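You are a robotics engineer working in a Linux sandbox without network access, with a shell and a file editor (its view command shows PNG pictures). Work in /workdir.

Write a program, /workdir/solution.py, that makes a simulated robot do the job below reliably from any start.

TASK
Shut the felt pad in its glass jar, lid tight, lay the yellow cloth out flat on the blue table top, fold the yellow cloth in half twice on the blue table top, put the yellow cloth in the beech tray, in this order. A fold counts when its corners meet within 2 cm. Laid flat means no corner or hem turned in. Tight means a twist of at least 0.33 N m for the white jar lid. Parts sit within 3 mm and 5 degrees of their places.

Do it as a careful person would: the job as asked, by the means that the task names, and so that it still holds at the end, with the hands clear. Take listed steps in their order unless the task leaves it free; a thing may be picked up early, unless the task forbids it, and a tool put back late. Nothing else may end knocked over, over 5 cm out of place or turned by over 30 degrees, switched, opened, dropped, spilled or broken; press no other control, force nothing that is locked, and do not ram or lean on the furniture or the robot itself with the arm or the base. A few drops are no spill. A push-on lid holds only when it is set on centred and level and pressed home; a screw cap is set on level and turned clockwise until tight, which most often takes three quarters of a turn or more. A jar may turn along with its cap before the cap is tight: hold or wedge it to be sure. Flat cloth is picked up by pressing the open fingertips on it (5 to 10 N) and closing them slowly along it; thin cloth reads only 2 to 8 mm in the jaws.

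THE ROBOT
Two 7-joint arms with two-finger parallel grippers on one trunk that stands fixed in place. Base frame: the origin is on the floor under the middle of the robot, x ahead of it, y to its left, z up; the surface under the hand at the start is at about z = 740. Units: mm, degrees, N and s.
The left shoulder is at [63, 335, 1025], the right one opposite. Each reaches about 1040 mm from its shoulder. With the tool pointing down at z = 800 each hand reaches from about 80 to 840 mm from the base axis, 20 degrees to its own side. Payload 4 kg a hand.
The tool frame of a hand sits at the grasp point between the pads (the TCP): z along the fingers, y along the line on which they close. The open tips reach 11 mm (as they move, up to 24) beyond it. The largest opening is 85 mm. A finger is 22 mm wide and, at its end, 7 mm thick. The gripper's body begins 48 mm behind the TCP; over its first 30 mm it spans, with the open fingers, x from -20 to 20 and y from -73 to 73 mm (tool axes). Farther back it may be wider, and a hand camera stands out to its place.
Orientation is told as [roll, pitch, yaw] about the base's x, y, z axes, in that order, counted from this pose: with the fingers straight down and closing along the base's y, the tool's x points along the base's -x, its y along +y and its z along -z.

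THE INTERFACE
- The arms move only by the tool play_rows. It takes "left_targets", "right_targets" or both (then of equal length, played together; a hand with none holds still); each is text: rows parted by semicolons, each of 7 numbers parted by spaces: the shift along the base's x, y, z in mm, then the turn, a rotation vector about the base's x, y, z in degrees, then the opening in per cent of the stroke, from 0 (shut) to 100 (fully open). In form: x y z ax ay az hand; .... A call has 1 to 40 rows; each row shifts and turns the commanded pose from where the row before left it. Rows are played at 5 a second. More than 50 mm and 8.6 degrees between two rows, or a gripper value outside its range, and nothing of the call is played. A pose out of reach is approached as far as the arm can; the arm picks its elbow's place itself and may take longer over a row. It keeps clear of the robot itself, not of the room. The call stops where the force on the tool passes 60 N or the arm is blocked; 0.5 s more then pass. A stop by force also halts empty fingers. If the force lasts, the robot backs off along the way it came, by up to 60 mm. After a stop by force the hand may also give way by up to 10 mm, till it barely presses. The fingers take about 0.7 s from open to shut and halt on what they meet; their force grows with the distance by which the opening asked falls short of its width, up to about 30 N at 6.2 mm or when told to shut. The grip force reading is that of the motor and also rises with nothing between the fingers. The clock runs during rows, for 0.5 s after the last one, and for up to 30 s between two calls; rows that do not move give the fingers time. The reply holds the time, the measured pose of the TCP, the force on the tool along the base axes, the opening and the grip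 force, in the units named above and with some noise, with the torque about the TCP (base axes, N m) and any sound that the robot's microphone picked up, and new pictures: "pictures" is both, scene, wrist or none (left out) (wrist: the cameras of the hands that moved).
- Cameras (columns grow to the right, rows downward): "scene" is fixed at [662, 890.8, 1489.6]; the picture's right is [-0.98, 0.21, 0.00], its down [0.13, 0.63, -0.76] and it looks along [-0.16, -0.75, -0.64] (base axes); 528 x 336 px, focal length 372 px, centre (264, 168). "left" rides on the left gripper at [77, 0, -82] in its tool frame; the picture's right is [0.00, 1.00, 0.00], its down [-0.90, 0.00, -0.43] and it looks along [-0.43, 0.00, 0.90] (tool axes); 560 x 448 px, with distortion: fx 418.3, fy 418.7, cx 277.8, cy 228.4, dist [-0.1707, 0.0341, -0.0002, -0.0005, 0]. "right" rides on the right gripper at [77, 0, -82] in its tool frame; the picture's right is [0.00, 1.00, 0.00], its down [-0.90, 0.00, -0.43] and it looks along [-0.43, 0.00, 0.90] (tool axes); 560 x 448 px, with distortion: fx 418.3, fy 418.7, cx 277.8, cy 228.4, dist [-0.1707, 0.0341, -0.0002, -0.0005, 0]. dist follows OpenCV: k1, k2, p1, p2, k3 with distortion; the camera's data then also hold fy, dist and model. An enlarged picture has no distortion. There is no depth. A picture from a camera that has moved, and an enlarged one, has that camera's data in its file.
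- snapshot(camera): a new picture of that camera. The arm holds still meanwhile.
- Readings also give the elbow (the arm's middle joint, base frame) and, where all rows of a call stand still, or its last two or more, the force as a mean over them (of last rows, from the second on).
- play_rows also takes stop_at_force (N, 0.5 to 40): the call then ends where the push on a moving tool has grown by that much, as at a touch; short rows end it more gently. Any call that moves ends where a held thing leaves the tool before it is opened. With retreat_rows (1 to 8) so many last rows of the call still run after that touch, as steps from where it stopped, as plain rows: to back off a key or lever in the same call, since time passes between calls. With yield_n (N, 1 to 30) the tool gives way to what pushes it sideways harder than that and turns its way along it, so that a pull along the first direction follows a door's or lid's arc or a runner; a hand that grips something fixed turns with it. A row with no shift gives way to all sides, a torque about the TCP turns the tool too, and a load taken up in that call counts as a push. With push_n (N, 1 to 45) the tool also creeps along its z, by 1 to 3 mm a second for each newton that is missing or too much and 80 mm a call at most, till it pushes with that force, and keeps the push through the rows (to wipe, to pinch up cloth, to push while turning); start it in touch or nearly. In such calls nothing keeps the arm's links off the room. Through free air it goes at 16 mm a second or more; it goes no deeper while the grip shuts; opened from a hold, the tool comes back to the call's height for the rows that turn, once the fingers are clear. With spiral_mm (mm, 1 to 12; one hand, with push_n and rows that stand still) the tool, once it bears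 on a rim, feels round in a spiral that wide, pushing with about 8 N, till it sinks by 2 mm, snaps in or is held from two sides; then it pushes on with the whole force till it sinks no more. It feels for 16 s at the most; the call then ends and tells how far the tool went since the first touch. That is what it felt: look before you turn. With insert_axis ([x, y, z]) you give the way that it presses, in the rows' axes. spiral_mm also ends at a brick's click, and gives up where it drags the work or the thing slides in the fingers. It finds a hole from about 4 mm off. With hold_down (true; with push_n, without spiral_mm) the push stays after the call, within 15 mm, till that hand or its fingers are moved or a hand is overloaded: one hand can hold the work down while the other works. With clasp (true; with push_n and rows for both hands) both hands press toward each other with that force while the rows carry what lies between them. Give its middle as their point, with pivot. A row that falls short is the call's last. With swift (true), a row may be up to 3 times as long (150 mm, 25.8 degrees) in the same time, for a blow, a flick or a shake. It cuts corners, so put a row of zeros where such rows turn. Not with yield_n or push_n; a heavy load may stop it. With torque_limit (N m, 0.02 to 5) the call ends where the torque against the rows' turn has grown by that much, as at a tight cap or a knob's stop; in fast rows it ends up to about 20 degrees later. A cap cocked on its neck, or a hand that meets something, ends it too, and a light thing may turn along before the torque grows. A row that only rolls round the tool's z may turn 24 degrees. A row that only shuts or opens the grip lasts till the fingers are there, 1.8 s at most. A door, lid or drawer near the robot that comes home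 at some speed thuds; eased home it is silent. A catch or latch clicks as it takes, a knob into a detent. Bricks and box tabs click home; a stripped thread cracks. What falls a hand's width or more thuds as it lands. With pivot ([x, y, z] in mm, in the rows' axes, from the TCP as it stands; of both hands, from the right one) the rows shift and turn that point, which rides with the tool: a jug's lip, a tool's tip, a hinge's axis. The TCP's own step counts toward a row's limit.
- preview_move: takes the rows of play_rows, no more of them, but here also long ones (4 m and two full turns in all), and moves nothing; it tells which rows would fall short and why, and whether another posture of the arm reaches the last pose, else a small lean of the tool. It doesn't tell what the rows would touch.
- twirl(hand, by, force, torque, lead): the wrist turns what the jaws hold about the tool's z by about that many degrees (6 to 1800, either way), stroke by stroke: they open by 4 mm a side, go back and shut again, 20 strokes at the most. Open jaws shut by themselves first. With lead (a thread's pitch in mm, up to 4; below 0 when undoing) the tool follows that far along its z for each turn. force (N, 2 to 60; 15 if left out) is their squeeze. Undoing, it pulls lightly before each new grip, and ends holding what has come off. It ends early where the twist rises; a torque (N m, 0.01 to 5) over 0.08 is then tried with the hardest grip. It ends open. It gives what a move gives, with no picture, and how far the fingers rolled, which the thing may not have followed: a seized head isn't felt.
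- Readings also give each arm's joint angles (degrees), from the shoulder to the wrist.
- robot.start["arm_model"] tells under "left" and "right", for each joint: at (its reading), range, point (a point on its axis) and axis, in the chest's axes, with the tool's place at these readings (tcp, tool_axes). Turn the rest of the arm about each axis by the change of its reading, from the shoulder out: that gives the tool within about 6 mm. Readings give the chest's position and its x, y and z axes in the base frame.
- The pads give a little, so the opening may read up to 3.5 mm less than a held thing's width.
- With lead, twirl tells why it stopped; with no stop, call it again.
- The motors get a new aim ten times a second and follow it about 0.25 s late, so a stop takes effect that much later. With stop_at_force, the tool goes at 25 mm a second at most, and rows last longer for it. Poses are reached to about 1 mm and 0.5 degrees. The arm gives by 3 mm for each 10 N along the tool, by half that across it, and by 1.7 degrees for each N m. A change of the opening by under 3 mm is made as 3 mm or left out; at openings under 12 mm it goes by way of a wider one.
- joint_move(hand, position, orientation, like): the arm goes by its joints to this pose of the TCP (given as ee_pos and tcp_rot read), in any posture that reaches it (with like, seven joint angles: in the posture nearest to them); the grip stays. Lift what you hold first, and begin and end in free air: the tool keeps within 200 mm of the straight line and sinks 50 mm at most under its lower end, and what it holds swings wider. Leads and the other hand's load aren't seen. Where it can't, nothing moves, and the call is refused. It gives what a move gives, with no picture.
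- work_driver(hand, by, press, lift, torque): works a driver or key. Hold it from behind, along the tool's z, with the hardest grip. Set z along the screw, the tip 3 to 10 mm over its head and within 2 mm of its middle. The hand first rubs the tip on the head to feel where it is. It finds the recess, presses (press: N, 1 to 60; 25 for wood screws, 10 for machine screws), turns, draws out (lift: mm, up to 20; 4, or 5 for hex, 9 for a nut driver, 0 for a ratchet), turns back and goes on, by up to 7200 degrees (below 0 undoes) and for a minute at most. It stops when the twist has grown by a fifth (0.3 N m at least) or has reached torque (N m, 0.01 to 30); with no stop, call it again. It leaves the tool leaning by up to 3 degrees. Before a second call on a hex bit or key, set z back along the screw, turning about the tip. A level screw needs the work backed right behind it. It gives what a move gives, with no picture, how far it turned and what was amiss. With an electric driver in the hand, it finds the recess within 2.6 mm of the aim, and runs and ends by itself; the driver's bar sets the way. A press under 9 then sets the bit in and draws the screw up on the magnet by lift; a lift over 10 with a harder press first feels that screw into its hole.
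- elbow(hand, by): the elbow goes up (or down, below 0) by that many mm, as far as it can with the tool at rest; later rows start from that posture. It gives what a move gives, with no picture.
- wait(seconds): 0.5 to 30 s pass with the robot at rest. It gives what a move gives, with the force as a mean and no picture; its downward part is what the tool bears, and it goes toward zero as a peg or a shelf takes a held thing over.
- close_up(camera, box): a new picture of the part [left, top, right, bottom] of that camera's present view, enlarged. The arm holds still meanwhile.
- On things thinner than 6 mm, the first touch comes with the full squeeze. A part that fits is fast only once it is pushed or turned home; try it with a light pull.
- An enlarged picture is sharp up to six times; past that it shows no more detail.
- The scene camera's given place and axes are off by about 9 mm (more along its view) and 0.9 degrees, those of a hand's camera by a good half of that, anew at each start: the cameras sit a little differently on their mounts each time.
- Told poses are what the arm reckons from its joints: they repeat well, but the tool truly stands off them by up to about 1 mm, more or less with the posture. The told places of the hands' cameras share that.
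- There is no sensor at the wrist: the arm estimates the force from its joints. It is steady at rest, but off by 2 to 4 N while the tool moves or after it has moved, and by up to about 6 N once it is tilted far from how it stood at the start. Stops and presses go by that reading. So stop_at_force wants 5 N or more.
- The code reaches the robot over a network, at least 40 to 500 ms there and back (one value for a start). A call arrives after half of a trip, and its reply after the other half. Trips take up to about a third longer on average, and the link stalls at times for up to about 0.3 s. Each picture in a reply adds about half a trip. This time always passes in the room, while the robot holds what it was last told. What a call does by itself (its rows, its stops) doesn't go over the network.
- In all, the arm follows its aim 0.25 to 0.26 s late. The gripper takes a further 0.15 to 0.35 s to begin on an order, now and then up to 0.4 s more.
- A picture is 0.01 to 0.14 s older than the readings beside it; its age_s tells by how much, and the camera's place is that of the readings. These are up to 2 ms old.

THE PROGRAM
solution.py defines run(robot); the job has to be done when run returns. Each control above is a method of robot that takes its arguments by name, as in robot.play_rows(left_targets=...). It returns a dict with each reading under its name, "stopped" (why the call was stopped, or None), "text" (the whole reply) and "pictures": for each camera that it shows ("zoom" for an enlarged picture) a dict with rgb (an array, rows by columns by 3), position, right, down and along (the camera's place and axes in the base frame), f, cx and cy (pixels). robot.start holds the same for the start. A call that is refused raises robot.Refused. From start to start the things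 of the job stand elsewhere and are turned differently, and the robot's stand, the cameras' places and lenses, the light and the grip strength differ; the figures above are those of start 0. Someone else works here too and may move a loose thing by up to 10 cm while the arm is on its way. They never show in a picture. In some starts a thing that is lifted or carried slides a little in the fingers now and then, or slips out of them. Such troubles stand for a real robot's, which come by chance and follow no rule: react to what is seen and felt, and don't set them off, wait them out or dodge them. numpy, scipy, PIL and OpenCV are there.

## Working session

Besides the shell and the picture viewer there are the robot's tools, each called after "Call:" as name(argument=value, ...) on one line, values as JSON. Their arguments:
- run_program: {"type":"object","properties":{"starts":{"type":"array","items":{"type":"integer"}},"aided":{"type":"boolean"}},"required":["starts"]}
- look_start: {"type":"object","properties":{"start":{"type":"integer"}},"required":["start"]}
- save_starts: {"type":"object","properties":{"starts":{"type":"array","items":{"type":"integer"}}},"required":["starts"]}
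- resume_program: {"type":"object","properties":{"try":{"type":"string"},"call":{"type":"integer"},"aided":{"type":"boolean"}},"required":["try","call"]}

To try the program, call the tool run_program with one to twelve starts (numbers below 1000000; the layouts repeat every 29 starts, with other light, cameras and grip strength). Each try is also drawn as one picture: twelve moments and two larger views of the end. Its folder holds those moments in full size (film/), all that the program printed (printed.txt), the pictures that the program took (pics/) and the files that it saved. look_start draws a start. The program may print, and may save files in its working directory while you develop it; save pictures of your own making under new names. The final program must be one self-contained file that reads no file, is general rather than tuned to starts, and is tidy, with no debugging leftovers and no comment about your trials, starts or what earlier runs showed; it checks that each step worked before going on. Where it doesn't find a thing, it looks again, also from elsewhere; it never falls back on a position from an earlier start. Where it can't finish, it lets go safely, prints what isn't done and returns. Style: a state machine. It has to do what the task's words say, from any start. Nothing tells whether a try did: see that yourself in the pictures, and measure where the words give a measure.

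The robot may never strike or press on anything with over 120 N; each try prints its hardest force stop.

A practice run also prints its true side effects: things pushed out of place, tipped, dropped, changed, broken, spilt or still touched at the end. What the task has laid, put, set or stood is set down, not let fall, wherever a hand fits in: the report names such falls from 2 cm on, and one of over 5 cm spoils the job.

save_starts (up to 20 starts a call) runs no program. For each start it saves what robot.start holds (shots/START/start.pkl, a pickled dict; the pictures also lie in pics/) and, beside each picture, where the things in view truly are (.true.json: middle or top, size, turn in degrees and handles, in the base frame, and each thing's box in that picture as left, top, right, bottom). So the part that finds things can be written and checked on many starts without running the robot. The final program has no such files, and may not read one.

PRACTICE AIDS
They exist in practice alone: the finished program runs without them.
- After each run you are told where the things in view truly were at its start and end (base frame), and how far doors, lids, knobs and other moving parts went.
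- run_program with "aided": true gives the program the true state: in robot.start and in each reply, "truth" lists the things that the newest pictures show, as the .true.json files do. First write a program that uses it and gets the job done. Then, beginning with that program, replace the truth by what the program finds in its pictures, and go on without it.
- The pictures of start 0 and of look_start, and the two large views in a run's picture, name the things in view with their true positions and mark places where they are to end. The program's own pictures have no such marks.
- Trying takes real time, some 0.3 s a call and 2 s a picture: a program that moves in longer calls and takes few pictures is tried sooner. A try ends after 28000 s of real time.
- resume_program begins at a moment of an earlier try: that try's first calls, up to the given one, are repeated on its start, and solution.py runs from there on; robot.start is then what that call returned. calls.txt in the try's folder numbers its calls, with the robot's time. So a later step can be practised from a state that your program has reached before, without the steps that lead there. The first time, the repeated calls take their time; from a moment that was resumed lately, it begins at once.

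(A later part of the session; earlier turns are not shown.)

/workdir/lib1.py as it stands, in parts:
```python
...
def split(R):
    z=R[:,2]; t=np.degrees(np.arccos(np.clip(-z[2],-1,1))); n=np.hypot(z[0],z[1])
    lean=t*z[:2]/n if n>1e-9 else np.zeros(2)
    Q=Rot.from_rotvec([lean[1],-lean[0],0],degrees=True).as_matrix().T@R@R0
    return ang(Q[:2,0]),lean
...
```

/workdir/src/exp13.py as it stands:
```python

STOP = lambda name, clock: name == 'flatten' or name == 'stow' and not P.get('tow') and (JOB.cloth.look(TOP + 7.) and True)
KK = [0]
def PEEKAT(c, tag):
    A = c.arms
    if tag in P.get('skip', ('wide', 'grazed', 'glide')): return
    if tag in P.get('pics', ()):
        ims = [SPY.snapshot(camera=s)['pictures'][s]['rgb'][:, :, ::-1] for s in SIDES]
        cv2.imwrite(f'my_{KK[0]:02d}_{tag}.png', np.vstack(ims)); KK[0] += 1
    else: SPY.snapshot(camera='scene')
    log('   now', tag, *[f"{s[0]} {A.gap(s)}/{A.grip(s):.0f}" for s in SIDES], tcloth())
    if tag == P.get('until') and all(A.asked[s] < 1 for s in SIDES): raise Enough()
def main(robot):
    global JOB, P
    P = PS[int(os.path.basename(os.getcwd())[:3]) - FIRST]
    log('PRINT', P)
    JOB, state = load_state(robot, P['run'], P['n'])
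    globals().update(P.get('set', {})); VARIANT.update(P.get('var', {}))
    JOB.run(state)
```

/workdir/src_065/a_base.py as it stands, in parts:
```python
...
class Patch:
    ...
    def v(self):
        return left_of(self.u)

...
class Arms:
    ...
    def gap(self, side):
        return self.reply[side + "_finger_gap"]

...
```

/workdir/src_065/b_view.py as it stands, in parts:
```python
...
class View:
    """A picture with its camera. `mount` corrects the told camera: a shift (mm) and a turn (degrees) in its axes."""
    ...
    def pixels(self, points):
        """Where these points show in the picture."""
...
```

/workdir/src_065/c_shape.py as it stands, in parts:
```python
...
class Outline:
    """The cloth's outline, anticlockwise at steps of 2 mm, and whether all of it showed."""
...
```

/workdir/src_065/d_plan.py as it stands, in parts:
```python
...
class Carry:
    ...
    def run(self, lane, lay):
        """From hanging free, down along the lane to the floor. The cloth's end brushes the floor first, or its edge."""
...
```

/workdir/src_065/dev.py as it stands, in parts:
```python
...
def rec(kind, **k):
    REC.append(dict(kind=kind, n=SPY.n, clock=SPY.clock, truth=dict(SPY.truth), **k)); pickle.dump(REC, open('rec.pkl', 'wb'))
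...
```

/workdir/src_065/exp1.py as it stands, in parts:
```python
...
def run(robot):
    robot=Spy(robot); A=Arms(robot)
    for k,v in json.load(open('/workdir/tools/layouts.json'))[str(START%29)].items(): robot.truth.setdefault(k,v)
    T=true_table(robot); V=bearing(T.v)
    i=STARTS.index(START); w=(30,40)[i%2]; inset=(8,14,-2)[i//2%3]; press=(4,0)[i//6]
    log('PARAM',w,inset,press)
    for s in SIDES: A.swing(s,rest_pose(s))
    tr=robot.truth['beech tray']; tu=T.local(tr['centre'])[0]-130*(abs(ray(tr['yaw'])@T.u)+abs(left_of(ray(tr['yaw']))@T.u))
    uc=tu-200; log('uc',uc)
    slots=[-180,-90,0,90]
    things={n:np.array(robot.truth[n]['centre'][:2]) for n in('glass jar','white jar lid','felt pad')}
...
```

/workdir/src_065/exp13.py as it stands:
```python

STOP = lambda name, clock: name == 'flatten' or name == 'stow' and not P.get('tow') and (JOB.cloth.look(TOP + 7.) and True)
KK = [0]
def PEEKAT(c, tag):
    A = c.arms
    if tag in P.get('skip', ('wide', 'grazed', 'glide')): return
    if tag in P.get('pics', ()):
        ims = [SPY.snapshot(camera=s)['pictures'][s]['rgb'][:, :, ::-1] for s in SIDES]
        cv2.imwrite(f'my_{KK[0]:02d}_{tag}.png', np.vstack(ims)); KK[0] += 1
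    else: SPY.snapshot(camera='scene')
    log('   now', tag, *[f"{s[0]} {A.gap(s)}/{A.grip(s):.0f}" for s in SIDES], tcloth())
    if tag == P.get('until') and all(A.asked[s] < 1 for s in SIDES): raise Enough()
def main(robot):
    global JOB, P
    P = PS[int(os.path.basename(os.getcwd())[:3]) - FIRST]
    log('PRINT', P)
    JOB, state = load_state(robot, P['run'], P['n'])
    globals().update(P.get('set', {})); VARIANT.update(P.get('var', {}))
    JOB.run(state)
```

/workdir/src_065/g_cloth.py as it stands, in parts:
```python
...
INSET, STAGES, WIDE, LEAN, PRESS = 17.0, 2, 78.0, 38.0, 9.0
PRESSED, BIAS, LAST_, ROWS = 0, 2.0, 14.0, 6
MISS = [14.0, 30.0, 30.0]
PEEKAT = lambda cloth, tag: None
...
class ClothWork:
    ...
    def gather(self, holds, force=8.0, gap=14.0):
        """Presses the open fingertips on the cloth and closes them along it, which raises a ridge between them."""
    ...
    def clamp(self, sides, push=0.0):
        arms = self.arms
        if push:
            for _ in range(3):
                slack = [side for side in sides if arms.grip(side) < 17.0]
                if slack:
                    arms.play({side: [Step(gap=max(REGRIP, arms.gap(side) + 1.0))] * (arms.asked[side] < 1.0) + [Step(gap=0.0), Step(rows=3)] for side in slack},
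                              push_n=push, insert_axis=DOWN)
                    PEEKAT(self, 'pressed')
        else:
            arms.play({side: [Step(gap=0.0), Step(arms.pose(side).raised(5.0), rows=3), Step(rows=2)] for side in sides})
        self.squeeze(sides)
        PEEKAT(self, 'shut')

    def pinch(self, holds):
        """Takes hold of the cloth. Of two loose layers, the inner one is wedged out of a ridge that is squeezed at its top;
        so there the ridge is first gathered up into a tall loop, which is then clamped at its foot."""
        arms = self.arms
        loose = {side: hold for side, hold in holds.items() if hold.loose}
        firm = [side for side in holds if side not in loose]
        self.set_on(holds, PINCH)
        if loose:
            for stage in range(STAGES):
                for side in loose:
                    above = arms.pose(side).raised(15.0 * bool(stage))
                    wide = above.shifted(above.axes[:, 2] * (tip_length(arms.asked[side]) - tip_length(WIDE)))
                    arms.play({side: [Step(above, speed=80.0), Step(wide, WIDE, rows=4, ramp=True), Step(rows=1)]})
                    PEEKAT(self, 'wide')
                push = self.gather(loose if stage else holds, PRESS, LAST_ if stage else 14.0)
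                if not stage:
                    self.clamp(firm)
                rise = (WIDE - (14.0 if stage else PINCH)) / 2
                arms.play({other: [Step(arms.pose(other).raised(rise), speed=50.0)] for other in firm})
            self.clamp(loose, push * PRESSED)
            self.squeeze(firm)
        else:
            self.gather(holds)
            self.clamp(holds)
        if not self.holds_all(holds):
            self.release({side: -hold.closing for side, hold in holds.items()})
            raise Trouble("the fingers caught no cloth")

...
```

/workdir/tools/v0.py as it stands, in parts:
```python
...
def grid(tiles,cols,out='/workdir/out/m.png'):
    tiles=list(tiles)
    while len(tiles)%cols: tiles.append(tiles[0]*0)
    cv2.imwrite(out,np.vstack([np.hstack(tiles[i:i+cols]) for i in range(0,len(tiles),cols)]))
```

```bash
cd /workdir && cat src/e_cell.py src/b_view.py
```

```text
# ---------------------------------------------------------------- looking about

def view_offers(side, target, distance, spin_by=0.0, aim=(17.0, 0.0), slant=0.0):
    """Poses from which the hand's camera sees the target, as nearly `slant` from straight above as may be."""
    way = azimuth(side, target)
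    for angle in np.arange(-16.0, 57.0, 8.0):
        down, out = ray(angle)
        lean = ray(way) * angle + turned(np.array(aim), way + spin_by)
        if norm(lean) < 66.0:
            yield Pose(target - distance * at(ray(way) * out, -down), way + spin_by, lean, abs(angle - slant)).carrying(CAMERA)


class Cell:
    """The arms and cameras, and what is known of the top and the things on it."""

    def __init__(self, robot):
        self.arms = Arms(robot)
        self.mounts = {camera: np.zeros(6) for camera in SIDES + ("scene",)}
        self.casts = {camera: np.zeros(2) for camera in self.mounts}
        self.top = self.tray = self.outline = None
        self.blue, self.places = [], {}

    def table(self, without=(), cloth=False):
        """The top with the things that the hands have to keep off."""
        things = [[*xy, TOP + disc.height, disc.radius] for disc, xy in self.places.items() if disc not in without]
        if self.tray:
            rim = Outline.through(replace(self.tray, half=self.tray.half - 4.0).corners).points[::8]
            things += [[*xy, TRAY_RIM, 7.0] for xy in rim]
        if cloth and self.outline:
            spots = np.vstack([self.outline.points[::7], Patch.around(self.outline.points).grid(25.0).reshape(-1, 2)])
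            depths = [self.outline.depth(xy) for xy in spots]
            things += [[*xy, TOP + min(25.0 + 1.2 * depth, 85.0), min(depth, 17.0) + 1.0]
                       for xy, depth in zip(spots, depths) if depth > -1.0]
        return replace(self.top, things=np.reshape(things, (-1, 4)))

    def nearer(self, xy):
        return min(SIDES, key=lambda side: norm(xy - SHOULDER[side][:2]))

    def view(self, camera):
        """The camera's picture from the newest reply, or else a new one."""
        picture = (self.arms.reply.get("pictures") or {}).get(camera)
        if picture is None:
            picture = self.arms.call("snapshot", camera=camera)["pictures"][camera]
        cast = View(picture, cast=self.casts[camera]).colour_cast()
        if cast is not None:
            self.casts[camera] = cast
        return View(picture, self.mounts[camera], self.casts[camera])

    def away(self, side):
        return norm(self.arms.pose(side).p - self.top.rest(side).p) > 20.0

    def retire(self, sides=SIDES):
        """Takes these hands to rest: together, or else one by one, if need be by the joints."""
        arms = self.arms
        ways = {side: self.top.way(side, arms.pose(side), self.top.rest(side)) for side in sides if self.away(side)}
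        if ways and arms.can_play(ways):
            return arms.go(ways, tolerance=15.0)
        for side in sorted(ways, key=lambda side: not arms.can_play({side: ways[side]})):
            if arms.can_play({side: ways[side]}):
                arms.go({side: ways[side]}, tolerance=15.0)
            else:
                arms.swing(side, self.top.rest(side))

    def travel(self, goals, gap=STROKE, pictures="none"):
        """Takes empty hands to their goals, and any other to rest. Tells whether there was a way."""
        for _ in range(2):
            ways = {side: self.top.way(side, self.arms.pose(side), goals.get(side) or self.top.rest(side), gap) + [Step(rows=2)]
                    for side in SIDES if side in goals or self.away(side)}
            if self.arms.can_play(ways):
                self.arms.go(ways, pictures=pictures)
                return True
            self.retire()
        return False

    def look(self, side, target, distance, **how):
        """The view of a hand's camera on the target from this far or a little more; None if the hand can't get there."""
        for further in (0.0, 70.0, 140.0, 210.0):
            pose = self.table().first(side, view_offers(side, target, distance + further, **how))
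            if pose and pose.p[2] > TOP + 120.0 and self.travel({side: pose}, pictures="wrist"):
                return self.view(side)
        return None

    def find_top(self):
        """A first idea of the blue top, from the fixed camera; the arms may hide parts of it, each time others."""
        view = self.view("scene")
        self.blue += [view.ground(blob, TOP) for blob in blobs(ndimage.binary_opening(view.blue), least=600)[:2]]
        if not self.blue:
            raise Trouble("the blue top does not show")
        fits = (Table.around(np.vstack(parts)) for count in (1, 2, 3) for parts in itertools.combinations(self.blue, count))
        self.top = min(fits, key=lambda top: norm(top.half - TOP_HALF))

    def survey(self, shift=0.0):
        """Looks over the whole top, and measures it and the tray. Returns the views."""
        views = []
        for part in (0.5, 0.0, -0.55):
            xy = self.top.point(part * self.top.half[0] + shift, 0.0)
            views.append(self.look(self.nearer(xy), at(xy, TOP), 620.0, slant=8.0 + abs(shift) / 8.0))
        views = list(filter(None, views))
        if len(views) < 2:
            raise Trouble("the top can't be looked over")
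        edges = [view.ground(blob, TOP) for view in views for blob in blobs(ndimage.binary_opening(view.blue, iterations=2), 1500)]
        self.top = Table.around(np.vstack([edge for edge in edges if self.top.margin(edge.mean(0)) > 0.0]))
        self.tray = next(filter(None, (find_tray(view, self.top) for view in views)), self.tray)
        outlines = list(filter(None, (Outline.find(view, self.top) for view in views)))
        self.outline = max(outlines, key=lambda outline: (outline.whole, outline.share), default=None)
        return views

    def search(self, discs):
        """Looks for these things all over the top, from other places each time, till all have shown."""
        for shift in (0.0, -110.0, 110.0):
            views = self.survey(shift)
            found = {disc: max((find_disc(view, disc, self.top, tray=self.tray) for view in views), key=lambda hit: hit[1])
                     for disc in discs}
            self.places = {disc: xy for disc, (xy, score) in found.items() if score > SHOWN[disc]}
            if len(self.places) == len(discs) and self.tray:
                return True
        return False

    def spot(self, disc, view):
        """Looks for the thing near its last place; notes and returns how far it has gone, or raises Trouble."""
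        xy, score = find_disc(view, disc, self.top, self.places[disc]) if view else (None, 0.0)
        if score < SHOWN[disc]:
            raise Trouble(f"the {disc.name} does not show where it was")
        gone, self.places[disc] = norm(xy - self.places[disc]), xy
        return gone

    def calibrate(self, side, known):
        """Finds how the hand's camera truly sits, from views of the jar's rim; `known`: the jar's place is known well."""
        sights = []
        for distance, spin_by, aim in ((520.0, 0.0, (12.0, 20.0)), (520.0, 0.0, (12.0, -20.0)), (230.0, -60.0, (8.0, -12.0)),
                                       (230.0, 0.0, (34.0, 0.0)), (230.0, 60.0, (8.0, 12.0))):
            view = self.look(side, at(self.places[JAR], JAR.level), distance, spin_by=spin_by, aim=aim)
            if view is None:
                continue
            guesses = [View(view.picture, np.array([0.0, 0.0, forward, 0.0, 0.0, 0.0]), view.cast) for forward in range(-24, 25, 8)]
            (xy, score), view = max(((find_disc(guess, JAR, self.top, self.places[JAR], 40.0), guess) for guess in guesses),
                                    key=lambda hit: hit[0][1])
            if score > SHOWN[JAR]:
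                rim = at(xy, JAR.level)
                sights.append((view.picture, view.pixels(rim), 0.5 + norm(rim - view.position) / 700.0))

        def misfit(x):
            misses = [(View(picture, x[:6]).ground(pixel, JAR.level)[0] - self.places[JAR] - x[6:]) / spread
                      for picture, pixel, spread in sights]
            return np.concatenate(misses + [x[:3] / [3.5, 3.5, 7.0], x[3:6] / 0.4, x[6:] / (1.0 if known else 30.0)])

        fit = least_squares(misfit, np.zeros(8))
        if len(sights) >= (2 if known else 3) and np.abs(fit.fun[:-8]).max() < 3.5:
            self.mounts[side], self.places[JAR] = fit.x[:6], self.places[JAR] + fit.x[6:]
        elif not known:
            raise Trouble(f"the views of the jar from the {side} hand do not agree")

    def look_at_cloth(self, near, level):
        """The cloth's whole outline, seen from above; it is looked for round `near` first."""
        side, best = self.nearer(near), None
        for hand, distance, spin_by in ((side, 620.0, 0.0), (side, 680.0, 0.0), (side, 680.0, 40.0), (OTHER[side], 680.0, 0.0)):
            view = self.look(hand, at(near, TOP), distance, spin_by=spin_by, aim=(20.0, 0.0), slant=8.0)
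            outline = view and Outline.find(view, self.top, level)
            if outline:
                best, near = outline, Patch.around(outline.points).centre
                if outline.whole:
                    break
        if best is None:
            self.survey()
            best = self.outline
        if best is None:
            raise Trouble("the cloth does not show")
        self.outline = best
        return best

    def look_at_tray(self):
        view = self.look(self.nearer(self.tray.centre), at(self.tray.centre, TOP), 560.0, slant=8.0)
        tray = view and find_tray(view, self.top)
        if tray:
            self.tray = tray
        else:
            self.survey()

    def let_go(self):
        """Sets down whatever the hands may hold, opens them and takes them up."""
        arms = self.arms
        shut = [side for side in SIDES if arms.asked[side] < arms.gap(side) - 1.0]
        if shut and self.top:
            inward = max(60.0 - self.top.half[1] - self.top.local(arms.pose(side).p)[1] for side in shut)
            if inward > 45.0:
                arms.play({side: [Step(arms.pose(side).shifted(at(self.top.v * (inward + 60.0), 0.0)), speed=100.0)] for side in shut})
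            for side in shut:
                pose = arms.pose(side)
                arms.play({side: [Step(pose.raised(min(0.0, TOP + 27.0 - pose.p[2])), speed=100.0)]}, stop_at_force=7.0)
        arms.play({side: [Step(gap=min(STROKE, max(arms.gap(side) + 22.0, PINCH)), rows=5, ramp=True)] for side in SIDES})
        low = [side for side in SIDES if arms.pose(side).p[2] < TRAVEL]
        if low:
            arms.play({side: [Step(arms.pose(side).shifted(-45.0 * arms.pose(side).axes[:, 2] + 10.0 * UP), speed=100.0),
                              Step(arms.pose(side).shifted(-45.0 * arms.pose(side).axes[:, 2] + 110.0 * UP))] for side in low})


# ---------------------------------------------------------------- pictures

class View:
    """A picture with its camera. `mount` corrects the told camera: a shift (mm) and a turn (degrees) in its axes."""

    def __init__(self, picture, mount=np.zeros(6), cast=(0.0, 0.0)):
        self.picture, self.cast = picture, np.array(cast, np.float32)
        told = np.array([picture["right"], picture["down"], picture["along"]], float).T
        self.position = np.asarray(picture["position"], float) + told @ mount[:3]
        self.axes = told @ cv2.Rodrigues(np.radians(mount[3:]))[0]
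        self.lens = np.array([[picture["f"], 0.0, picture["cx"]], [0.0, picture.get("fy", picture["f"]), picture["cy"]],
                              [0.0, 0.0, 1.0]])
        self.distortion = np.array(picture.get("dist", np.zeros(5)), float)

    def pixels(self, points):
        """Where these points show in the picture."""
        local = (np.asarray(points, float) - self.position) @ self.axes
        plane = np.clip(local[..., :2] / np.maximum(local[..., 2:], 1e-3), -1.5, 1.5)
        x, y, r2 = plane[..., 0], plane[..., 1], (plane ** 2).sum(-1)
        k1, k2, p1, p2, k3 = self.distortion
        scale = 1.0 + r2 * (k1 + r2 * (k2 + r2 * k3))
        bent = np.stack([x * scale + 2 * p1 * x * y + p2 * (r2 + 2 * x * x),
                         y * scale + p1 * (r2 + 2 * y * y) + 2 * p2 * x * y], -1)
        return np.where(r2[..., None] < 1.5, bent * np.diag(self.lens)[:2] + self.lens[:2, 2] - 0.5, -1e3)

    def ground(self, pixels, z):
        """Where the rays through these pixels meet the level z."""
        plane = cv2.undistortPoints(np.asarray(pixels, float).reshape(-1, 1, 2) + 0.5, self.lens, self.distortion)[:, 0]
        rays = np.column_stack([plane, np.ones(len(plane))]) @ self.axes.T
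        return (self.position + rays * (z - self.position[2]) / np.minimum(rays[:, 2:], -1e-3))[:, :2]

    def sample(self, image, xy, z):
        """The image's values at a grid of places on the level z; zero where the picture ends."""
        places = np.concatenate([xy, np.full(xy.shape[:-1] + (1,), z)], -1)
        return cv2.remap(image.astype(np.float32), self.pixels(places).astype(np.float32), None, cv2.INTER_LINEAR)

    @cached_property
    def logs(self):
        return np.log(cv2.GaussianBlur(self.picture["rgb"].astype(np.float32), (0, 0), 0.7) + 4.0)

    @cached_property
    def tints(self):
        """How red (against green) and how yellow (green against blue) each pixel is; grey has neither."""
        return -np.diff(self.logs, axis=2) - self.cast

    @cached_property
    def light(self):
        """Brightness on a log scale, counted from that of the blue top."""
        light = self.logs.mean(2)
        return light - np.median(light[self.blue] if self.blue.any() else light)

    @cached_property
    def blue(self):
        return (self.tints.sum(2) < -0.42) & (self.picture["rgb"][..., 2] > 35)

    @cached_property
    def yellow(self):
        red, yellow = self.tints.transpose(2, 0, 1)
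        return (yellow > 0.22) & (red < 0.42 * yellow) & (red > -0.05) & (self.light > -1.3)

    @cached_property
    def wooden(self):
        red, yellow = self.tints.transpose(2, 0, 1)
        return (yellow > 0.18) & (red >= 0.42 * yellow) & (self.light > -1.0)

    @cached_property
    def orange(self):
        return self.wooden & (self.tints.sum(2) > 0.68)

    @cached_property
    def white(self):
        return (np.abs(self.tints).max(2) < 0.14) & (self.light > 0.1)

    @cached_property
    def hidden(self):
        """Where the black fingers or the picture's border hide the top."""
        grey = (np.abs(self.tints).max(2) < 0.2) & (self.light < 0.3)
        grey = ndimage.binary_opening(grey, iterations=2)
        labels = ndimage.label(grey)[0]
        hidden = np.isin(labels, labels[-3][labels[-3] > 0])
        hidden[[0, -1]] = hidden[:, [0, -1]] = True
        return hidden

    def colour_cast(self):
        """The camera's cast, told by the blue top; None if too little of it shows."""
        if self.blue.sum() < 6000:
            return None
        return self.cast + np.median(self.tints[self.blue], axis=0) - BLUE_TINTS


def blobs(mask, least=20):
    """The outlines of a mask's patches in pixels, the largest first."""
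    outlines = cv2.findContours(mask.astype(np.uint8), cv2.RETR_EXTERNAL, cv2.CHAIN_APPROX_NONE)[0]
    return [outline[:, 0] for outline in sorted(outlines, key=cv2.contourArea, reverse=True)
            if cv2.contourArea(outline) >= least]


@dataclass(frozen=True)
class Disc:
    """A round thing: the level at which it is looked for and its radius there, its outer radius and its height,
    the TCP's level for gripping it, and the opening asked for then."""
    name: str
    level: float
    mark: float
    radius: float
    height: float
    grip: float
    squeeze: float


JAR = Disc("jar", TOP + 60.0, 25.3, 29.0, 60.0, TOP + 48.0, 0.0)
PAD = Disc("pad", TOP + 14.0, 17.0, 17.0, 24.0, TOP + 37.0, 27.0)
LID = Disc("lid", TOP + 13.5, 29.0, 29.3, 14.0, TOP + 23.0, 0.0)
SHUT_JAR = Disc("shut jar", TOP + 63.0, 29.0, 29.3, 66.0, TOP + 48.0, 0.0)
SHOWN = {JAR: 0.36, PAD: 0.3, LID: 0.5, SHUT_JAR: 0.5}  # the least score of a thing that is there


def find_disc(view, disc, table, near=None, within=130.0, least=1.0, tray=None):
    """The middle of the jar's dark rim, the white lid or the orange pad, and how well it shows (0 to 1).
    The part `least` of it has to be in the picture. It is not looked for in the tray."""
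    step, area = (1.0, table) if near is None else (0.5, Patch(near, table.u, np.full(2, within)))
    xy = area.grid(step, 45.0)
    r = np.hypot(*np.meshgrid(*[np.arange(-44.0, 44.1, step)] * 2)).astype(np.float32)
    if disc is JAR:
        size = int(9 / step) | 1
        lines = cv2.morphologyEx(view.sample(view.light, xy, disc.level), cv2.MORPH_BLACKHAT, np.ones((size, size)))
        image, inner = np.clip(lines / 0.35, 0.0, 1.0), np.exp(-((r - disc.mark) / 1.2) ** 2)
        outer = ((np.abs(r - disc.mark) > 4.0) & (np.abs(r - disc.mark) < 9.0)).astype(np.float32)
    else:
        image = view.sample(view.orange if disc is PAD else view.white, xy, disc.level)
        inner, outer = (r < disc.mark).astype(np.float32), ((r > disc.mark) & (r < disc.mark + 12.0)).astype(np.float32)
    shown = view.sample(np.ones(view.light.shape), xy, disc.level)
    means = [cv2.filter2D(image, -1, part) / np.maximum(cv2.filter2D(shown, -1, part), least * part.sum())
             for part in (inner, outer)]
    score = means[0] - means[1]
    score[(np.abs(table.local(xy)) > table.half - 8.0).any(-1) | (np.abs(area.local(xy)) > area.half).any(-1)] = 0.0
    if tray:
        score[(np.abs(tray.local(xy)) < tray.half + 15.0).all(-1)] = 0.0
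    best = np.unravel_index(score.argmax(), score.shape)
    weights = np.clip(score - 0.9 * score[best], 0.0, None) * (np.linalg.norm(xy - xy[best], axis=-1) < 12.0) + 1e-12
    return (xy * weights[..., None]).sum((0, 1)) / weights.sum(), float(score[best])
```

```bash
cd /workdir && python - <<'E'
import sys
sys.path.insert(0,'/workdir/tools'); from ed import *
sub('g_cloth.py',"arms.gap(side) + 1.0))] * (arms.asked[side] < 1.0) +","arms.gap(side) + 1.0))] * int(arms.asked[side] < 1.0) +")
sub('g_cloth.py',"""            self.gather(holds)
            self.clamp(holds)
""","""            scoop = any(hold.roll for hold in holds.values())
            push = self.gather(holds, TOWPRESS if scoop else 8.0, TOWGAP if scoop else 14.0)
            self.clamp(holds, push * TOWPRESSED * scoop)
""")
sub('g_cloth.py',"PRESSED, BIAS, LAST_, ROWS = 0, 2.0, 14.0, 6","PRESSED, BIAS, LAST_, ROWS = 0, 2.0, 14.0, 6\nTOWPRESS, TOWGAP, TOWPRESSED = 8.0, 14.0, 0")
E
cat > src/p.py <<'E'
FIRST = 66
R92 = dict(run='062_start92', n=224); R87 = dict(run='062_start87', n=174)
PS = [dict(R92, tow=True, set=dict(PRESS=15., TOWPRESS=15.)), dict(R92, tow=True, set=dict(PRESS=15., PRESSED=1, TOWPRESS=15., TOWPRESSED=1))]
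E
tools/b.sh dev.py exp13.py p.py; cat tools/f4.py
```

```text
2231 solution.py
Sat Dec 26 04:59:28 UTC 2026
import re,sys,glob,numpy as np
# fold-2 and tow story: offsets of the corners
for d in sorted(sum([glob.glob(f'/workdir/runs/{a}*') for a in sys.argv[1:]],[])):
    st=''; out=[]; idx=None
    for l in open(d+'/log.txt'):
        if l.startswith('STATE'): st=l.split()[1]
        if l.startswith('PRINT') or 'Traceback' in l or 'Error' in l or l.startswith('END'): out.append('  '+l[:190].strip())
        if st not in('second_fold','stow','check'): continue
        if 'PLAN' in l or 'STOW' in l: out.append('  '+l[:150].strip())
        elif (' now ' in l or 'LOOK' in l) and ' q [' in l:
            q=np.array(eval(re.search(r'q (\[\[.*\]\])',l)[1]),float); D=np.linalg.norm(q[:,None]-q,axis=2)
            if st=='second_fold' and 'LOOK' in l:
                a=0; b=int(np.argsort(D[0])[1]); c,e=[i for i in range(4) if i not in(a,b)]
                if abs(c-a)%2==0: c,e=e,c
                idx=[a,b,c,e] if q[a,2]+q[c,2]>=q[b,2]+q[e,2] else [b,a,e,c]
            head=l.split(' open ')[0].strip(); head=re.sub(r'whole \w+ flat \w+ ','',head).replace('TRUE','')
            Q=q[idx or [0,1,2,3]]
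            out.append(f"    {head[:52]:52s} W-U1 {(Q[1]-Q[0]).astype(int)} W-U2 {(Q[3]-Q[2]).astype(int)}"+(f" U2-U1 {(Q[2]-Q[0]).astype(int)} z {int(Q[0,2])} max {D.max():.0f}" if D.max()<150 else f" lenU {D[idx[0],idx[2]]:.0f} W+{D[idx[1],idx[3]]-D[idx[0],idx[2]]:.0f}"))
    if out: print(d.split('/')[-1]); print('\n'.join(out))
```

Call:
resume_program(try="062_start92", call=224, aided=true)

```text
start 92: the program ran to its end; ended at 611 s after 38 calls; force stops 0; side effects: none; picture: runs/066_start92/film.png
truly, at the start (base frame, mm): glass jar middle [706.0, 251.0, 770.0], turned 171.0 degrees; felt pad middle [463.0, 374.0, 752.0], turned -146.0 degrees; white jar lid middle [563.0, 424.0, 747.0], turned -58.0 degrees; yellow cloth middle [631.0, 142.0, 766.0], its own corners [[628.0, 128.0, 741.0], [583.0, 27.0, 741.0], [718.0, 101.0, 741.0], [662.0, 266.0, 741.0]], 19% lying open; blue table top top [600.0, 10.0, 740.0], turned 90.0 degrees; cloth tray top [596.0, -304.0, 746.0], turned -117.0 degrees; beech tray middle [596.0, -304.0, 757.0], turned -117.0 degrees
truly, at the end (base frame, mm): glass jar middle [747.0, 479.0, 770.0], turned 35.0 degrees; white jar lid middle [747.0, 479.0, 796.0], turned -77.0 degrees; yellow cloth middle [651.0, 161.0, 746.0], its own corners [[619.0, 288.0, 741.0], [521.0, 188.0, 741.0], [540.0, 212.0, 741.0], [631.0, 291.0, 743.0]], 33% lying open; blue table top top [600.0, 10.0, 740.0], turned 90.0 degrees; cloth tray top [596.0, -304.0, 746.0], turned -117.0 degrees; beech tray middle [596.0, -304.0, 757.0], turned -117.0 degrees
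```

Call:
resume_program(try="062_start92", call=224, aided=true)

```text
start 92: the program ran to its end; ended at 661 s after 69 calls; force stops 0; side effects: none; picture: runs/067_start92/film.png
truly, at the start (base frame, mm): glass jar middle [706.0, 251.0, 770.0], turned 171.0 degrees; felt pad middle [463.0, 374.0, 752.0], turned -146.0 degrees; white jar lid middle [563.0, 424.0, 747.0], turned -58.0 degrees; yellow cloth middle [631.0, 142.0, 766.0], its own corners [[628.0, 128.0, 741.0], [583.0, 27.0, 741.0], [718.0, 101.0, 741.0], [662.0, 266.0, 741.0]], 19% lying open; blue table top top [600.0, 10.0, 740.0], turned 90.0 degrees; cloth tray top [596.0, -304.0, 746.0], turned -117.0 degrees; beech tray middle [596.0, -304.0, 757.0], turned -117.0 degrees
truly, at the end (base frame, mm): glass jar middle [747.0, 479.0, 770.0], turned 35.0 degrees; white jar lid middle [747.0, 479.0, 796.0], turned -77.0 degrees; yellow cloth middle [593.0, -304.0, 751.0], its own corners [[556.0, -185.0, 750.0], [544.0, -198.0, 752.0], [552.0, -194.0, 747.0], [554.0, -190.0, 749.0]], 26% lying open; blue table top top [600.0, 10.0, 740.0], turned 90.0 degrees; cloth tray top [596.0, -304.0, 746.0], turned -117.0 degrees; short maple divider middle [315.0, 692.0, 769.0], turned -90.0 degrees; short maple divider middle [315.0, 722.0, 769.0], turned -90.0 degrees; short maple divider middle [315.0, 752.0, 769.0], turned -90.0 degrees; short maple divider middle [315.0, 782.0, 769.0], turned -90.0 degrees; red wedge middle [469.0, 785.0, 752.0], turned -90.0 degrees; short maple divider middle [315.0, 812.0, 769.0], turned -90.0 degrees
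The job is done.
```

```bash
cd /workdir && python tools/f4.py 066 067
```

```text
066_start92
  PRINT {'run': '062_start92', 'n': 224, 'tow': True, 'set': {'PRESS': 15.0, 'TOWPRESS': 15.0}}
    LOOK share 0.504 sides [375. 178. 372. 179.] miss 6  W-U1 [ 5  2 -1] W-U2 [ 2  0 -2] lenU 371 W+2
  PLAN fold True span 151->0.0 cost 164 turn 22 way 22 edge [-195   -1] l[-89   9] cl1 tilt0 r[ -88 -141] cl1 tilt40
    now half l 14.4/3 r 16.4/4                           W-U1 [8 9 0] W-U2 [ 2  0 -1] lenU 310 W+9
    now shut l 3.6/22 r 16.0/4                           W-U1 [9 9 0] W-U2 [ 1  0 -1] lenU 310 W+9
    now half l 3.6/22 r 16.0/6                           W-U1 [11 21 -1] W-U2 [-1  0 -2] lenU 246 W+21
    now shut l 3.6/22 r 13.2/22                          W-U1 [11 21 -1] W-U2 [-1  1 -2] lenU 245 W+20
    now hung l 3.6/22 r 12.4/21                          W-U1 [121  36 -55] W-U2 [ 94  41 -36] U2-U1 [ 34  -3 -18] z 796 max 144
    now landed l 4.4/22 r 2.8/22                         W-U1 [ 97 102   0] W-U2 [91 81  2] lenU 30 W+-17
    now opened l 24.0/0 r 23.6/0                         W-U1 [ 98 100   0] W-U2 [91 79  2] lenU 31 W+-18
    LOOK share 0.316 sides [196. 234. 180. 180.] miss 55 W-U1 [ 98 100   0] W-U2 [91 79  2] lenU 31 W+-18
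  END 610.1 real 197
067_start92
  PRINT {'run': '062_start92', 'n': 224, 'tow': True, 'set': {'PRESS': 15.0, 'PRESSED': 1, 'TOWPRESS': 15.0, 'TOWPRESSED': 1}}
    LOOK share 0.504 sides [375. 177. 372. 179.] miss 6  W-U1 [ 5  2 -1] W-U2 [ 2  0 -2] lenU 371 W+2
  PLAN fold True span 150->0.0 cost 164 turn 22 way 22 edge [-195   -1] l[-89   9] cl0 tilt0 r[ -88 -141] cl0 tilt40
    now half l 12.4/3 r 16.4/5                           W-U1 [10 12  0] W-U2 [ 2 -1 -1] lenU 308 W+13
    now shut l 4.0/22 r 15.6/5                           W-U1 [10 13  0] W-U2 [ 2 -1 -1] lenU 307 W+14
    now half l 4.0/22 r 14.8/4                           W-U1 [11 15  0] W-U2 [ 0  0 -2] lenU 293 W+15
    now pressed l 4.0/21 r 6.8/10                        W-U1 [12 15  0] W-U2 [ 0 -1 -2] lenU 289 W+16
    now pressed l 4.0/22 r 6.0/14                        W-U1 [12 16 -1] W-U2 [-1  0 -2] lenU 289 W+16
    now pressed l 4.0/22 r 5.6/22                        W-U1 [14 18 -1] W-U2 [-1  0 -2] lenU 290 W+18
    now shut l 4.0/22 r 5.6/22                           W-U1 [14 18 -1] W-U2 [-1  0 -2] lenU 290 W+18
    now hung l 4.0/22 r 5.2/22                           W-U1 [ 16  -9 -12] W-U2 [-3 14 -3] U2-U1 [ 26 -28 -11] z 794 max 40
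    now landed l 4.8/21 r 5.2/22                         W-U1 [ 5 10 -1] W-U2 [ 1 12  1] U2-U1 [ 6 -5 -3] z 744 max 15
    now opened l 24.4/0 r 23.6/0                         W-U1 [ 6  9 -1] W-U2 [ 2 12  1] U2-U1 [ 6 -6 -3] z 744 max 15
    LOOK share 0.252 sides [189. 180. 189. 173.] miss 5  W-U1 [ 6  9 -1] W-U2 [ 2 12  1] U2-U1 [ 6 -6 -3] z 744 max 15
  STOW 16 (['right'], 13, 'turn', -41)
    now half l 85.2/0 r 15.6/6                           W-U1 [ 3 15 -3] W-U2 [ 2 11  1] U2-U1 [ 3  1 -5] z 746 max 16
    now pressed l 85.2/0 r 13.6/22                       W-U1 [ 3 15 -3] W-U2 [ 2 11  1] U2-U1 [ 3  1 -5] z 746 max 16
    now shut l 85.2/0 r 13.6/22                          W-U1 [ 3 15 -3] W-U2 [ 2 11  1] U2-U1 [ 3  1 -5] z 746 max 16
    now opened l 85.2/0 r 34.4/0                         W-U1 [12 13 -2] W-U2 [2 4 2] U2-U1 [ 8  4 -5] z 752 max 18
    LOOK share 0.253 sides [190. 180. 195. 168.] miss 16 W-U1 [12 13 -2] W-U2 [2 4 2] U2-U1 [ 8  4 -5] z 752 max 18
  PRINT The job is done.
  END 661.0 real 284
```

```bash
cd /workdir && python tools/f4.py 062 | grep -v "now half\|now shut\|STOW" | cut -c1-150; cat tools/show.py | head -50
```

```text
062_start101
    LOOK share 0.510 sides [377. 177. 378. 176.] miss 6  W-U1 [ 3 -8 -1] W-U2 [ 1 -5 -1] lenU 372 W+3
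  PLAN fold True span 148->0.0 cost 142 turn -0 way 0 edge [-171    0] l[-124  -59] cl0 tilt0 r[-123 -207] cl0 tilt40
    now hung l 4.4/23 r 4.4/37                           W-U1 [ 10   6 -21] W-U2 [ 14 -10  -2] U2-U1 [-33  -6  23] z 797 max 63
    now landed l 4.4/23 r 4.8/37                         W-U1 [17 22 -3] W-U2 [6 5 0] U2-U1 [-28 -21  -3] z 744 max 62
    LOOK share 0.274 sides [187. 176. 204. 174.] miss 28 W-U1 [17 22 -3] W-U2 [ 5  3 -1] U2-U1 [-25 -15  -2] z 744 max 56
    now opened l 84.9/0 r 34.5/1                         W-U1 [17  2 21] W-U2 [ 7 32 -3] U2-U1 [-23 -48 -11] z 761 max 72
    LOOK share 0.284 sides [193. 198. 203. 177.] miss 33 W-U1 [17  2 20] W-U2 [ 7 32 -3] U2-U1 [-23 -47 -11] z 761 max 70
  PRINT flatten: the fingers caught no cloth
  PRINT flatten: the fingers caught no cloth
  END 1153.7 real 1856
062_start102
    LOOK share 0.510 sides [362. 188. 359. 186.] miss 7  W-U1 [-19  -9   0] W-U2 [-35  -2   0] lenU 336 W+16
  PLAN fold True span 159->0.0 cost 194 turn 21 way 22 edge [-194  -69] l[-90 -31] cl2 tilt0 r[ -85 -189] cl2 tilt40
    now hung l 3.2/18 r 4.0/37                           W-U1 [-5 -6  8] W-U2 [-16 -12 -24] U2-U1 [11 19  8] z 812 max 31
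    now landed l 2.9/37 r 4.3/37                         W-U1 [ 2 -9  0] W-U2 [-37  -3  -3] U2-U1 [20 13 -1] z 745 max 37
    LOOK share 0.261 sides [188. 181. 192. 183.] miss 7  W-U1 [  3 -10   0] W-U2 [-37  -2  -3] U2-U1 [21 13  0] z 744 max 37
    now opened l 34.6/1 r 85.3/0                         W-U1 [-3 -3 -2] W-U2 [-35   6  -2] U2-U1 [25 -2  1] z 749 max 36
    LOOK share 0.261 sides [189. 183. 191. 180.] miss 7  W-U1 [-3 -3 -2] W-U2 [-35   6  -2] U2-U1 [25 -2  1] z 749 max 36
  PRINT The job is done.
  END 701.9 real 1123
062_start105
  PRINT lid: the lid did not sit level on the jar
  PRINT flatten: the fingers caught no cloth
  PRINT flatten: the fingers caught no cloth
    LOOK share 0.509 sides [356. 188. 358. 186.] miss 4  W-U1 [-1 -1 -4] W-U2 [  4 -11 -11] lenU 348 W+10
  PLAN fold True span 159->0.0 cost 163 turn -0 way 0 edge [-253 -118] l[-164  -42] cl0 tilt0 r[-164 -201] cl0 tilt40
    now hung l 3.2/38 r 4.1/38                           W-U1 [ 8  1 -8] W-U2 [ -2  14 -13] U2-U1 [  9 -43   2] z 788 max 45
    now landed l 3.6/38 r 4.3/37                         W-U1 [ 5  7 -7] W-U2 [2 8 0] U2-U1 [ -4 -11  -7] z 748 max 20
    LOOK share 0.248 sides [188. 176. 183. 179.] miss 4  W-U1 [ 5  6 -5] W-U2 [2 8 0] U2-U1 [ -4 -10  -5] z 746 max 18
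    now opened l 85.3/0 r 34.4/1                         W-U1 [-1  5 -7] W-U2 [-4 11  1] U2-U1 [ -4  -3 -10] z 757 max 14
    LOOK share 0.254 sides [181. 178. 191. 184.] miss 11 W-U1 [-1  5 -7] W-U2 [-4 11  1] U2-U1 [ -4  -3 -10] z 757 max 14
  PRINT The job is done.
  END 1117.8 real 1711
062_start109
  PRINT flatten: the fingers caught no cloth
  PRINT flatten: the fingers caught no cloth
  PRINT flatten: the fingers caught no cloth
  PRINT flatten: the fingers caught no cloth
  PRINT flatten: the fingers caught no cloth
  END 1189.4 real 2125
062_start112
  PRINT flatten: the fingers caught no cloth
    LOOK share 0.507 sides [354. 186. 356. 189.] miss 8  W-U1 [ 3 -6  0] W-U2 [ 0 -1 -2] lenU 351 W+5
  PLAN fold True span 160->0.0 cost 180 turn 22 way 22 edge [-204    0] l[-164   15] cl0 tilt0 r[-163 -144] cl0 tilt40
    now hung l 2.7/43 r 4.6/43                           W-U1 [  6   1 -21] W-U2 [-3 -7 -4] U2-U1 [0 7 3] z 813 max 25
    now landed l 2.7/42 r 4.6/42                         W-U1 [ 0 24 -1] W-U2 [2 4 0] U2-U1 [-6  1  2] z 742 max 24
    LOOK share 0.262 sides [187. 180. 192. 189.] miss 23 W-U1 [ 1 24 -1] W-U2 [ 2  4 -1] U2-U1 [-6  1  3] z 742 max 24
    now opened l 85.1/0 r 33.8/0                         W-U1 [18 13  0] W-U2 [5 1 0] U2-U1 [-12  -3   0] z 749 max 34
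    LOOK share 0.265 sides [192. 194. 180. 181.] miss 28 W-U1 [18 13  0] W-U2 [5 1 0] U2-U1 [-12  -3   0] z 749 max 34
  PRINT The job is done.
  END 678.4 real 1096
062_start355
  PRINT lid: the lid does not show where it was
    LOOK share 0.524 sides [376. 178. 376. 192.] miss 37 W-U1 [-35  23   0] W-U2 [ 5 21 -1] lenU 377 W+-2
  PRINT flatten: stopped in row 2 (left hand): the force on the tool passed its limit at 60 N (the readings are from after the stop); the commanded po
  END 1192.0 real 1972
062_start87
    LOOK share 0.506 sides [375. 178. 374. 177.] miss 6  W-U1 [ 1  0 -1] W-U2 [ 0 -2 -2] lenU 373 W+2
  PLAN fold True span 149->0.0 cost 130 turn -0 way 0 edge [-201 -120] l[-90   8] cl0 tilt0 r[ -89 -141] cl0 tilt40
    now hung l 3.5/26 r 4.4/26                           W-U1 [ 16 -16 -30] W-U2 [-1  3 -6] U2-U1 [ 18 -27 -21] z 823 max 40
    now landed l 3.5/26 r 4.8/26                         W-U1 [13 20 -3] W-U2 [ 4 12  0] U2-U1 [ 8  3 -5] z 746 max 24
    LOOK share 0.262 sides [191. 182. 196. 176.] miss 18 W-U1 [12 20 -3] W-U2 [ 4 12  0] U2-U1 [ 8  2 -5] z 746 max 24
    now opened l 85.1/0 r 34.8/1                         W-U1 [ 3 31 32] W-U2 [ 5  3 15] U2-U1 [-4 26 11] z 752 max 45
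    LOOK share 0.266 sides [192. 180. 201. 175.] miss 24 W-U1 [ 3 31 32] W-U2 [ 5  3 15] U2-U1 [-4 26 11] z 752 max 45
  PRINT The job is done.
  END 525.7 real 908
062_start88
    LOOK share 0.502 sides [351. 189. 353. 188.] miss 8  W-U1 [ 3  1 -1] W-U2 [ 3  3 -4] lenU 353 W+2
  PLAN fold True span 160->0.0 cost 95 turn -0 way 0 edge [-167  -58] l[ -70 -144] cl0 tilt40 r[-72  16] cl0 tilt0
    now hung l 4.9/23 r 3.0/22                           W-U1 [ 10   4 -14] W-U2 [  2 -17  -6] U2-U1 [ 0 20  8] z 808 max 29
    now landed l 4.9/23 r 3.0/23                         W-U1 [10 16  2] W-U2 [ 1  4 -3] U2-U1 [ 0 -3  6] z 741 max 22
    LOOK share 0.255 sides [186. 180. 188. 182.] miss 11 W-U1 [10 16  2] W-U2 [ 1  4 -3] U2-U1 [-1 -2  6] z 741 max 21
    now opened l 85.1/0 r 33.8/0                         W-U1 [ 8 11  2] W-U2 [ 1  4 -3] U2-U1 [ -5 -27   7] z 747 max 40
    LOOK share 0.266 sides [181. 188. 195. 186.] miss 24 W-U1 [ 8 11  2] W-U2 [ 1  4 -3] U2-U1 [ -5 -27   7] z 747 max 40
  PRINT The job is done.
  END 572.5 real 972
062_start92
    LOOK share 0.504 sides [376. 178. 372. 179.] miss 6  W-U1 [ 5  2 -1] W-U2 [ 2  0 -2] lenU 371 W+2
  PLAN fold True span 150->0.0 cost 164 turn 22 way 22 edge [-195   -1] l[-89   9] cl0 tilt0 r[ -88 -141] cl0 tilt40
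    now hung l 3.6/22 r 5.2/22                           W-U1 [ 18  -1 -22] W-U2 [ 17  26 -27] U2-U1 [  7 -24   2] z 820 max 41
    now landed l 4.0/22 r 5.2/22                         W-U1 [ 6 19  0] W-U2 [ 8 60  0] U2-U1 [  1 -38  -1] z 742 max 61
    LOOK share 0.264 sides [192. 175. 191. 177.] miss 10 W-U1 [ 5 19  0] W-U2 [ 8 61  0] U2-U1 [  1 -39  -1] z 742 max 62
    now opened l 85.2/0 r 34.0/0                         W-U1 [15  6  0] W-U2 [39 11  1] U2-U1 [-18  -3  -2] z 749 max 41
    LOOK share 0.266 sides [186. 194. 190. 173.] miss 16 W-U1 [15  6  0] W-U2 [39 11  1] U2-U1 [-18  -3  -2] z 749 max 41
  PRINT The job is done.
  END 659.8 real 1122
062_start95
    LOOK share 0.505 sides [354. 187. 355. 186.] miss 5  W-U1 [-1 -5 -2] W-U2 [ 0 -3 -2] lenU 352 W+2
  PLAN fold True span 158->0.0 cost 193 turn 44 way 45 edge [-207  -78] l[-181  -48] cl1 tilt0 r[-179 -206] cl1 tilt40
    now hung l 2.1/34 r 4.4/35                           W-U1 [-9  3 -6] W-U2 [-1 -3 -3] U2-U1 [-13  16  -3] z 796 max 21
    now landed l 2.1/34 r 4.8/35                         W-U1 [-8  7  2] W-U2 [-4  1 -2] U2-U1 [-8  5  6] z 741 max 14
    LOOK share 0.253 sides [188. 178. 187. 178.] miss 2  W-U1 [-8  6  2] W-U2 [-4  0 -2] U2-U1 [-8  4  6] z 741 max 13
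    now opened l 84.9/0 r 34.5/0                         W-U1 [-5  7  2] W-U2 [-6  7 -2] U2-U1 [-1  0  6] z 747 max 11
    LOOK share 0.263 sides [186. 182. 188. 186.] miss 18 W-U1 [-5  7  2] W-U2 [-6  7 -2] U2-U1 [-1  0  6] z 747 max 11
  PRINT The job is done.
  END 532.1 real 899
062_start97
  PRINT flatten: the cloth can't be laid at this span
  PRINT flatten: stopped in row 22 (left hand): the arm was blocked (arm near the other arm); the commanded pose is now the measured one
  END 1152.8 real 2256
062_start98
    LOOK share 0.495 sides [381. 163. 377. 175.] miss 11 W-U1 [13 -7  2] W-U2 [ -5   6 -15] lenU 369 W+5
  PLAN fold True span 141->0.0 cost 134 turn 4 way 0 edge [-218 -127] l[-156 -192] cl-4 tilt40 r[-146  -51] cl-4 tilt0
    now hung l 5.1/17 r 2.4/24                           W-U1 [ -9 -11  -5] W-U2 [-6 28  5] U2-U1 [-32 -31   6] z 785 max 45
    now landed l 5.1/17 r 2.4/24                         W-U1 [ 2 -4 -1] W-U2 [-12   5   2] U2-U1 [-18  -4  -1] z 742 max 32
    LOOK share 0.254 sides [188. 184. 175. 184.] miss 15 W-U1 [ 0 -4 -1] W-U2 [-8  7  2] U2-U1 [-26  -4  -1] z 742 max 35
    now opened l 84.7/0 r 34.3/0                         W-U1 [13  6  1] W-U2 [-15  -7   1] U2-U1 [-7  8 -4] z 751 max 36
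    LOOK share 0.265 sides [196. 195. 173. 188.] miss 26 W-U1 [13  6  1] W-U2 [-15  -7   1] U2-U1 [-7  8 -4] z 751 max 36
  PRINT The job is done.
  END 517.1 real 797
# show.py run[:from[:to]] ... : top views of the looks with the plans
exec(open('/workdir/tools/v0.py').read())
def tile(r,plan,name,W=int(os.environ.get('W',300))):
    T=Table(*r['top']); v=View(r['view']['picture'],r['view']['mount'],r['view']['cast'])
    sc=560/W; O=Outline(r['points']); c=T.point(T.local(O.middle)[0],0); H=int(520/sc)
    uu,vv=np.meshgrid((np.arange(W)-W/2)*sc,(H/2-np.arange(H))*sc); xy=c+uu[...,None]*T.u+vv[...,None]*T.v
    im=np.clip(v.sample(v.picture['rgb'],xy,TOP+2)*1.35,0,255).astype(np.uint8)[:,:,::-1].copy()
    px=lambda p:(int((p[:2]-c)@T.u/sc+W/2),int(H/2-(p[:2]-c)@T.v/sc))
    t=r['truth'].get('yellow cloth')
    if t:
        for p in np.array(t['own_corners']): cv2.circle(im,px(p),5,(0,0,255) if p[2]<748 else (255,0,255),1)
    if plan:
        for s,(p,cl) in plan['holds'].items():
            cv2.line(im,px(p-cl*(GATHER+25)),px(p+cl*(25-GATHER)),(255,255,255),1); cv2.putText(im,s[0],px(p),0,0.45,(0,255,0),1)
        cv2.arrowedLine(im,px(plan['edge']),px(plan['edge']+plan['way']*50),(255,255,0),1)
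    cv2.putText(im,f"{name} n{r['n']} {O.share:.2f}"+(' S' if plan and plan['span'] else '')+(' F' if plan and plan['fold'] else ''),(2,12),0,0.42,(255,255,255),1)
    return im
if __name__=='__main__':
    tiles=[]
    for a in sys.argv[1:]:
        run,*rng=a.split(':'); R=pickle.load(open(f'/workdir/runs/{run}/rec.pkl','rb'))
        L=[(r,R[i+1] if i+1<len(R) and R[i+1]['kind']=='plan' else None) for i,r in enumerate(R) if r['kind']=='look']
        L=L[int(rng[0]) if rng and rng[0] else 0:int(rng[1]) if len(rng)>1 else None]
        tiles+=[tile(r,p,run.split('start')[1]) for r,p in L]
    grid(tiles,int(os.environ.get('C',5)))
```

```bash
cd /workdir && cat tools/v0.py | head -30; cat > tools/z1.py <<'E'
exec(open('/workdir/tools/v0.py').read())
# z1.py run... : zooms of looks with share in range
lo,hi=float(os.environ.get('LO',0.23)),float(os.environ.get('HI',0.3))
tiles=[]
for d in sorted(sum([glob.glob(f'/workdir/runs/{a}*') for a in sys.argv[1:]],[])):
    R=pickle.load(open(d+'/rec.pkl','rb'))
    for r in R:
        if r['kind']=='look' and r['size'] and lo<Outline(r['points']).share<hi:
            z=r['zoom']; v=View(z,r['view']['mount']); im=np.ascontiguousarray(z['rgb'][:,:,::-1])
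            t=r['truth'].get('yellow cloth')
            if t:
                for k,p in enumerate(v.pixels(np.array(t['own_corners']))): cv2.circle(im,tuple(p.astype(int)),4,(0,0,255),1)
            W=int(os.environ.get('W',480)); im=cv2.resize(im,(W,int(W*im.shape[0]/im.shape[1])),interpolation=cv2.INTER_AREA)
            T=np.zeros((W,W,3),np.uint8); T[:min(W,im.shape[0])]=im[:W]
            cv2.putText(T,d.split('start')[1]+f" n{r['n']}",(2,14),0,0.5,(255,255,255),1); tiles.append(T)
            if not os.environ.get('ALL'): break
grid(tiles,int(os.environ.get('C',3)))
E
python tools/z1.py 062
```

```text
import pickle,json,glob,os,sys,numpy as np,cv2
for f in os.environ.get('SRC','a_base.py b_view.py c_shape.py d_plan.py').split(): exec(open('/workdir/src/'+f).read())
np.set_printoptions(precision=2, suppress=True, linewidth=200)
def pic(f):
    p=json.load(open(f[:-4]+'.json')); p['rgb']=cv2.imread(f)[:,:,::-1].copy(); return p
def truth(s):
    T={}
    for f in glob.glob(f'/workdir/shots/{s}/pics/*.true.json'):
        for t in json.load(open(f))['things']: T[t['name']]=t
    return T
LAY=json.load(open('/workdir/tools/layouts.json'))
def view(f,mount=np.zeros(6)):
    p=pic(f); c=View(p).colour_cast(); return View(p,mount,cast=c if c is not None else (0,0))
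def ttable(s):
    t=LAY[str(s%29)]['blue table top']; u=ray(t['yaw']); c=np.array(t['top'][:2],float)
    return Table(c,u if left_of(u)@c>0 else -u,np.array([492,229.]))
def old_looks():
    import re
    for f in sorted(glob.glob('/workdir/runs/01[45]_*/log.txt')):
        d=os.path.dirname(f); s=int(d.split('start')[-1])
        P=[f for f in sorted(glob.glob(d+'/pics/*_left.png')) if os.path.exists(f.replace('_left','_scene')) and not os.path.exists(f.replace('_left','_right'))]
        M=re.findall(r'CLOTH (look\d|fold1) (\[\[.*\]\]) open ([\d.]+)',open(f).read())
        for p,m in zip(P,M): yield s,p,np.array(json.loads(m[1]),float),float(m[2]),m[0]
def draw(O,T,q=None,size=300,scale=2.0,marks=()):
    xy=Patch(O.middle,T.u,np.full(2,size*scale/2)).grid(scale)[:size,:size]
    im=O.view.sample(O.view.picture['rgb'],xy,TOP+2).astype(np.uint8)[::-1,:,::-1].copy()
    px=lambda p:(int((p[:2]-O.middle)@T.u/scale+size/2),int(size/2-(p[:2]-O.middle)@T.v/scale))
    for p in O.points[::3]: cv2.circle(im,px(p),0,(0,0,0),-1)
    if q is not None:
        for k,p in enumerate(q): cv2.circle(im,px(p),5,(0,0,255) if p[2]<747 else (255,0,255),1)
```

```bash
cd /workdir && tail -8 tools/v0.py
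```

```text
    for p in O.points[::3]: cv2.circle(im,px(p),0,(0,0,0),-1)
    if q is not None:
        for k,p in enumerate(q): cv2.circle(im,px(p),5,(0,0,255) if p[2]<747 else (255,0,255),1)
    return im,px
def grid(tiles,cols,out='/workdir/out/m.png'):
    tiles=list(tiles)
    while len(tiles)%cols: tiles.append(tiles[0]*0)
    cv2.imwrite(out,np.vstack([np.hstack(tiles[i:i+cols]) for i in range(0,len(tiles),cols)]))
```

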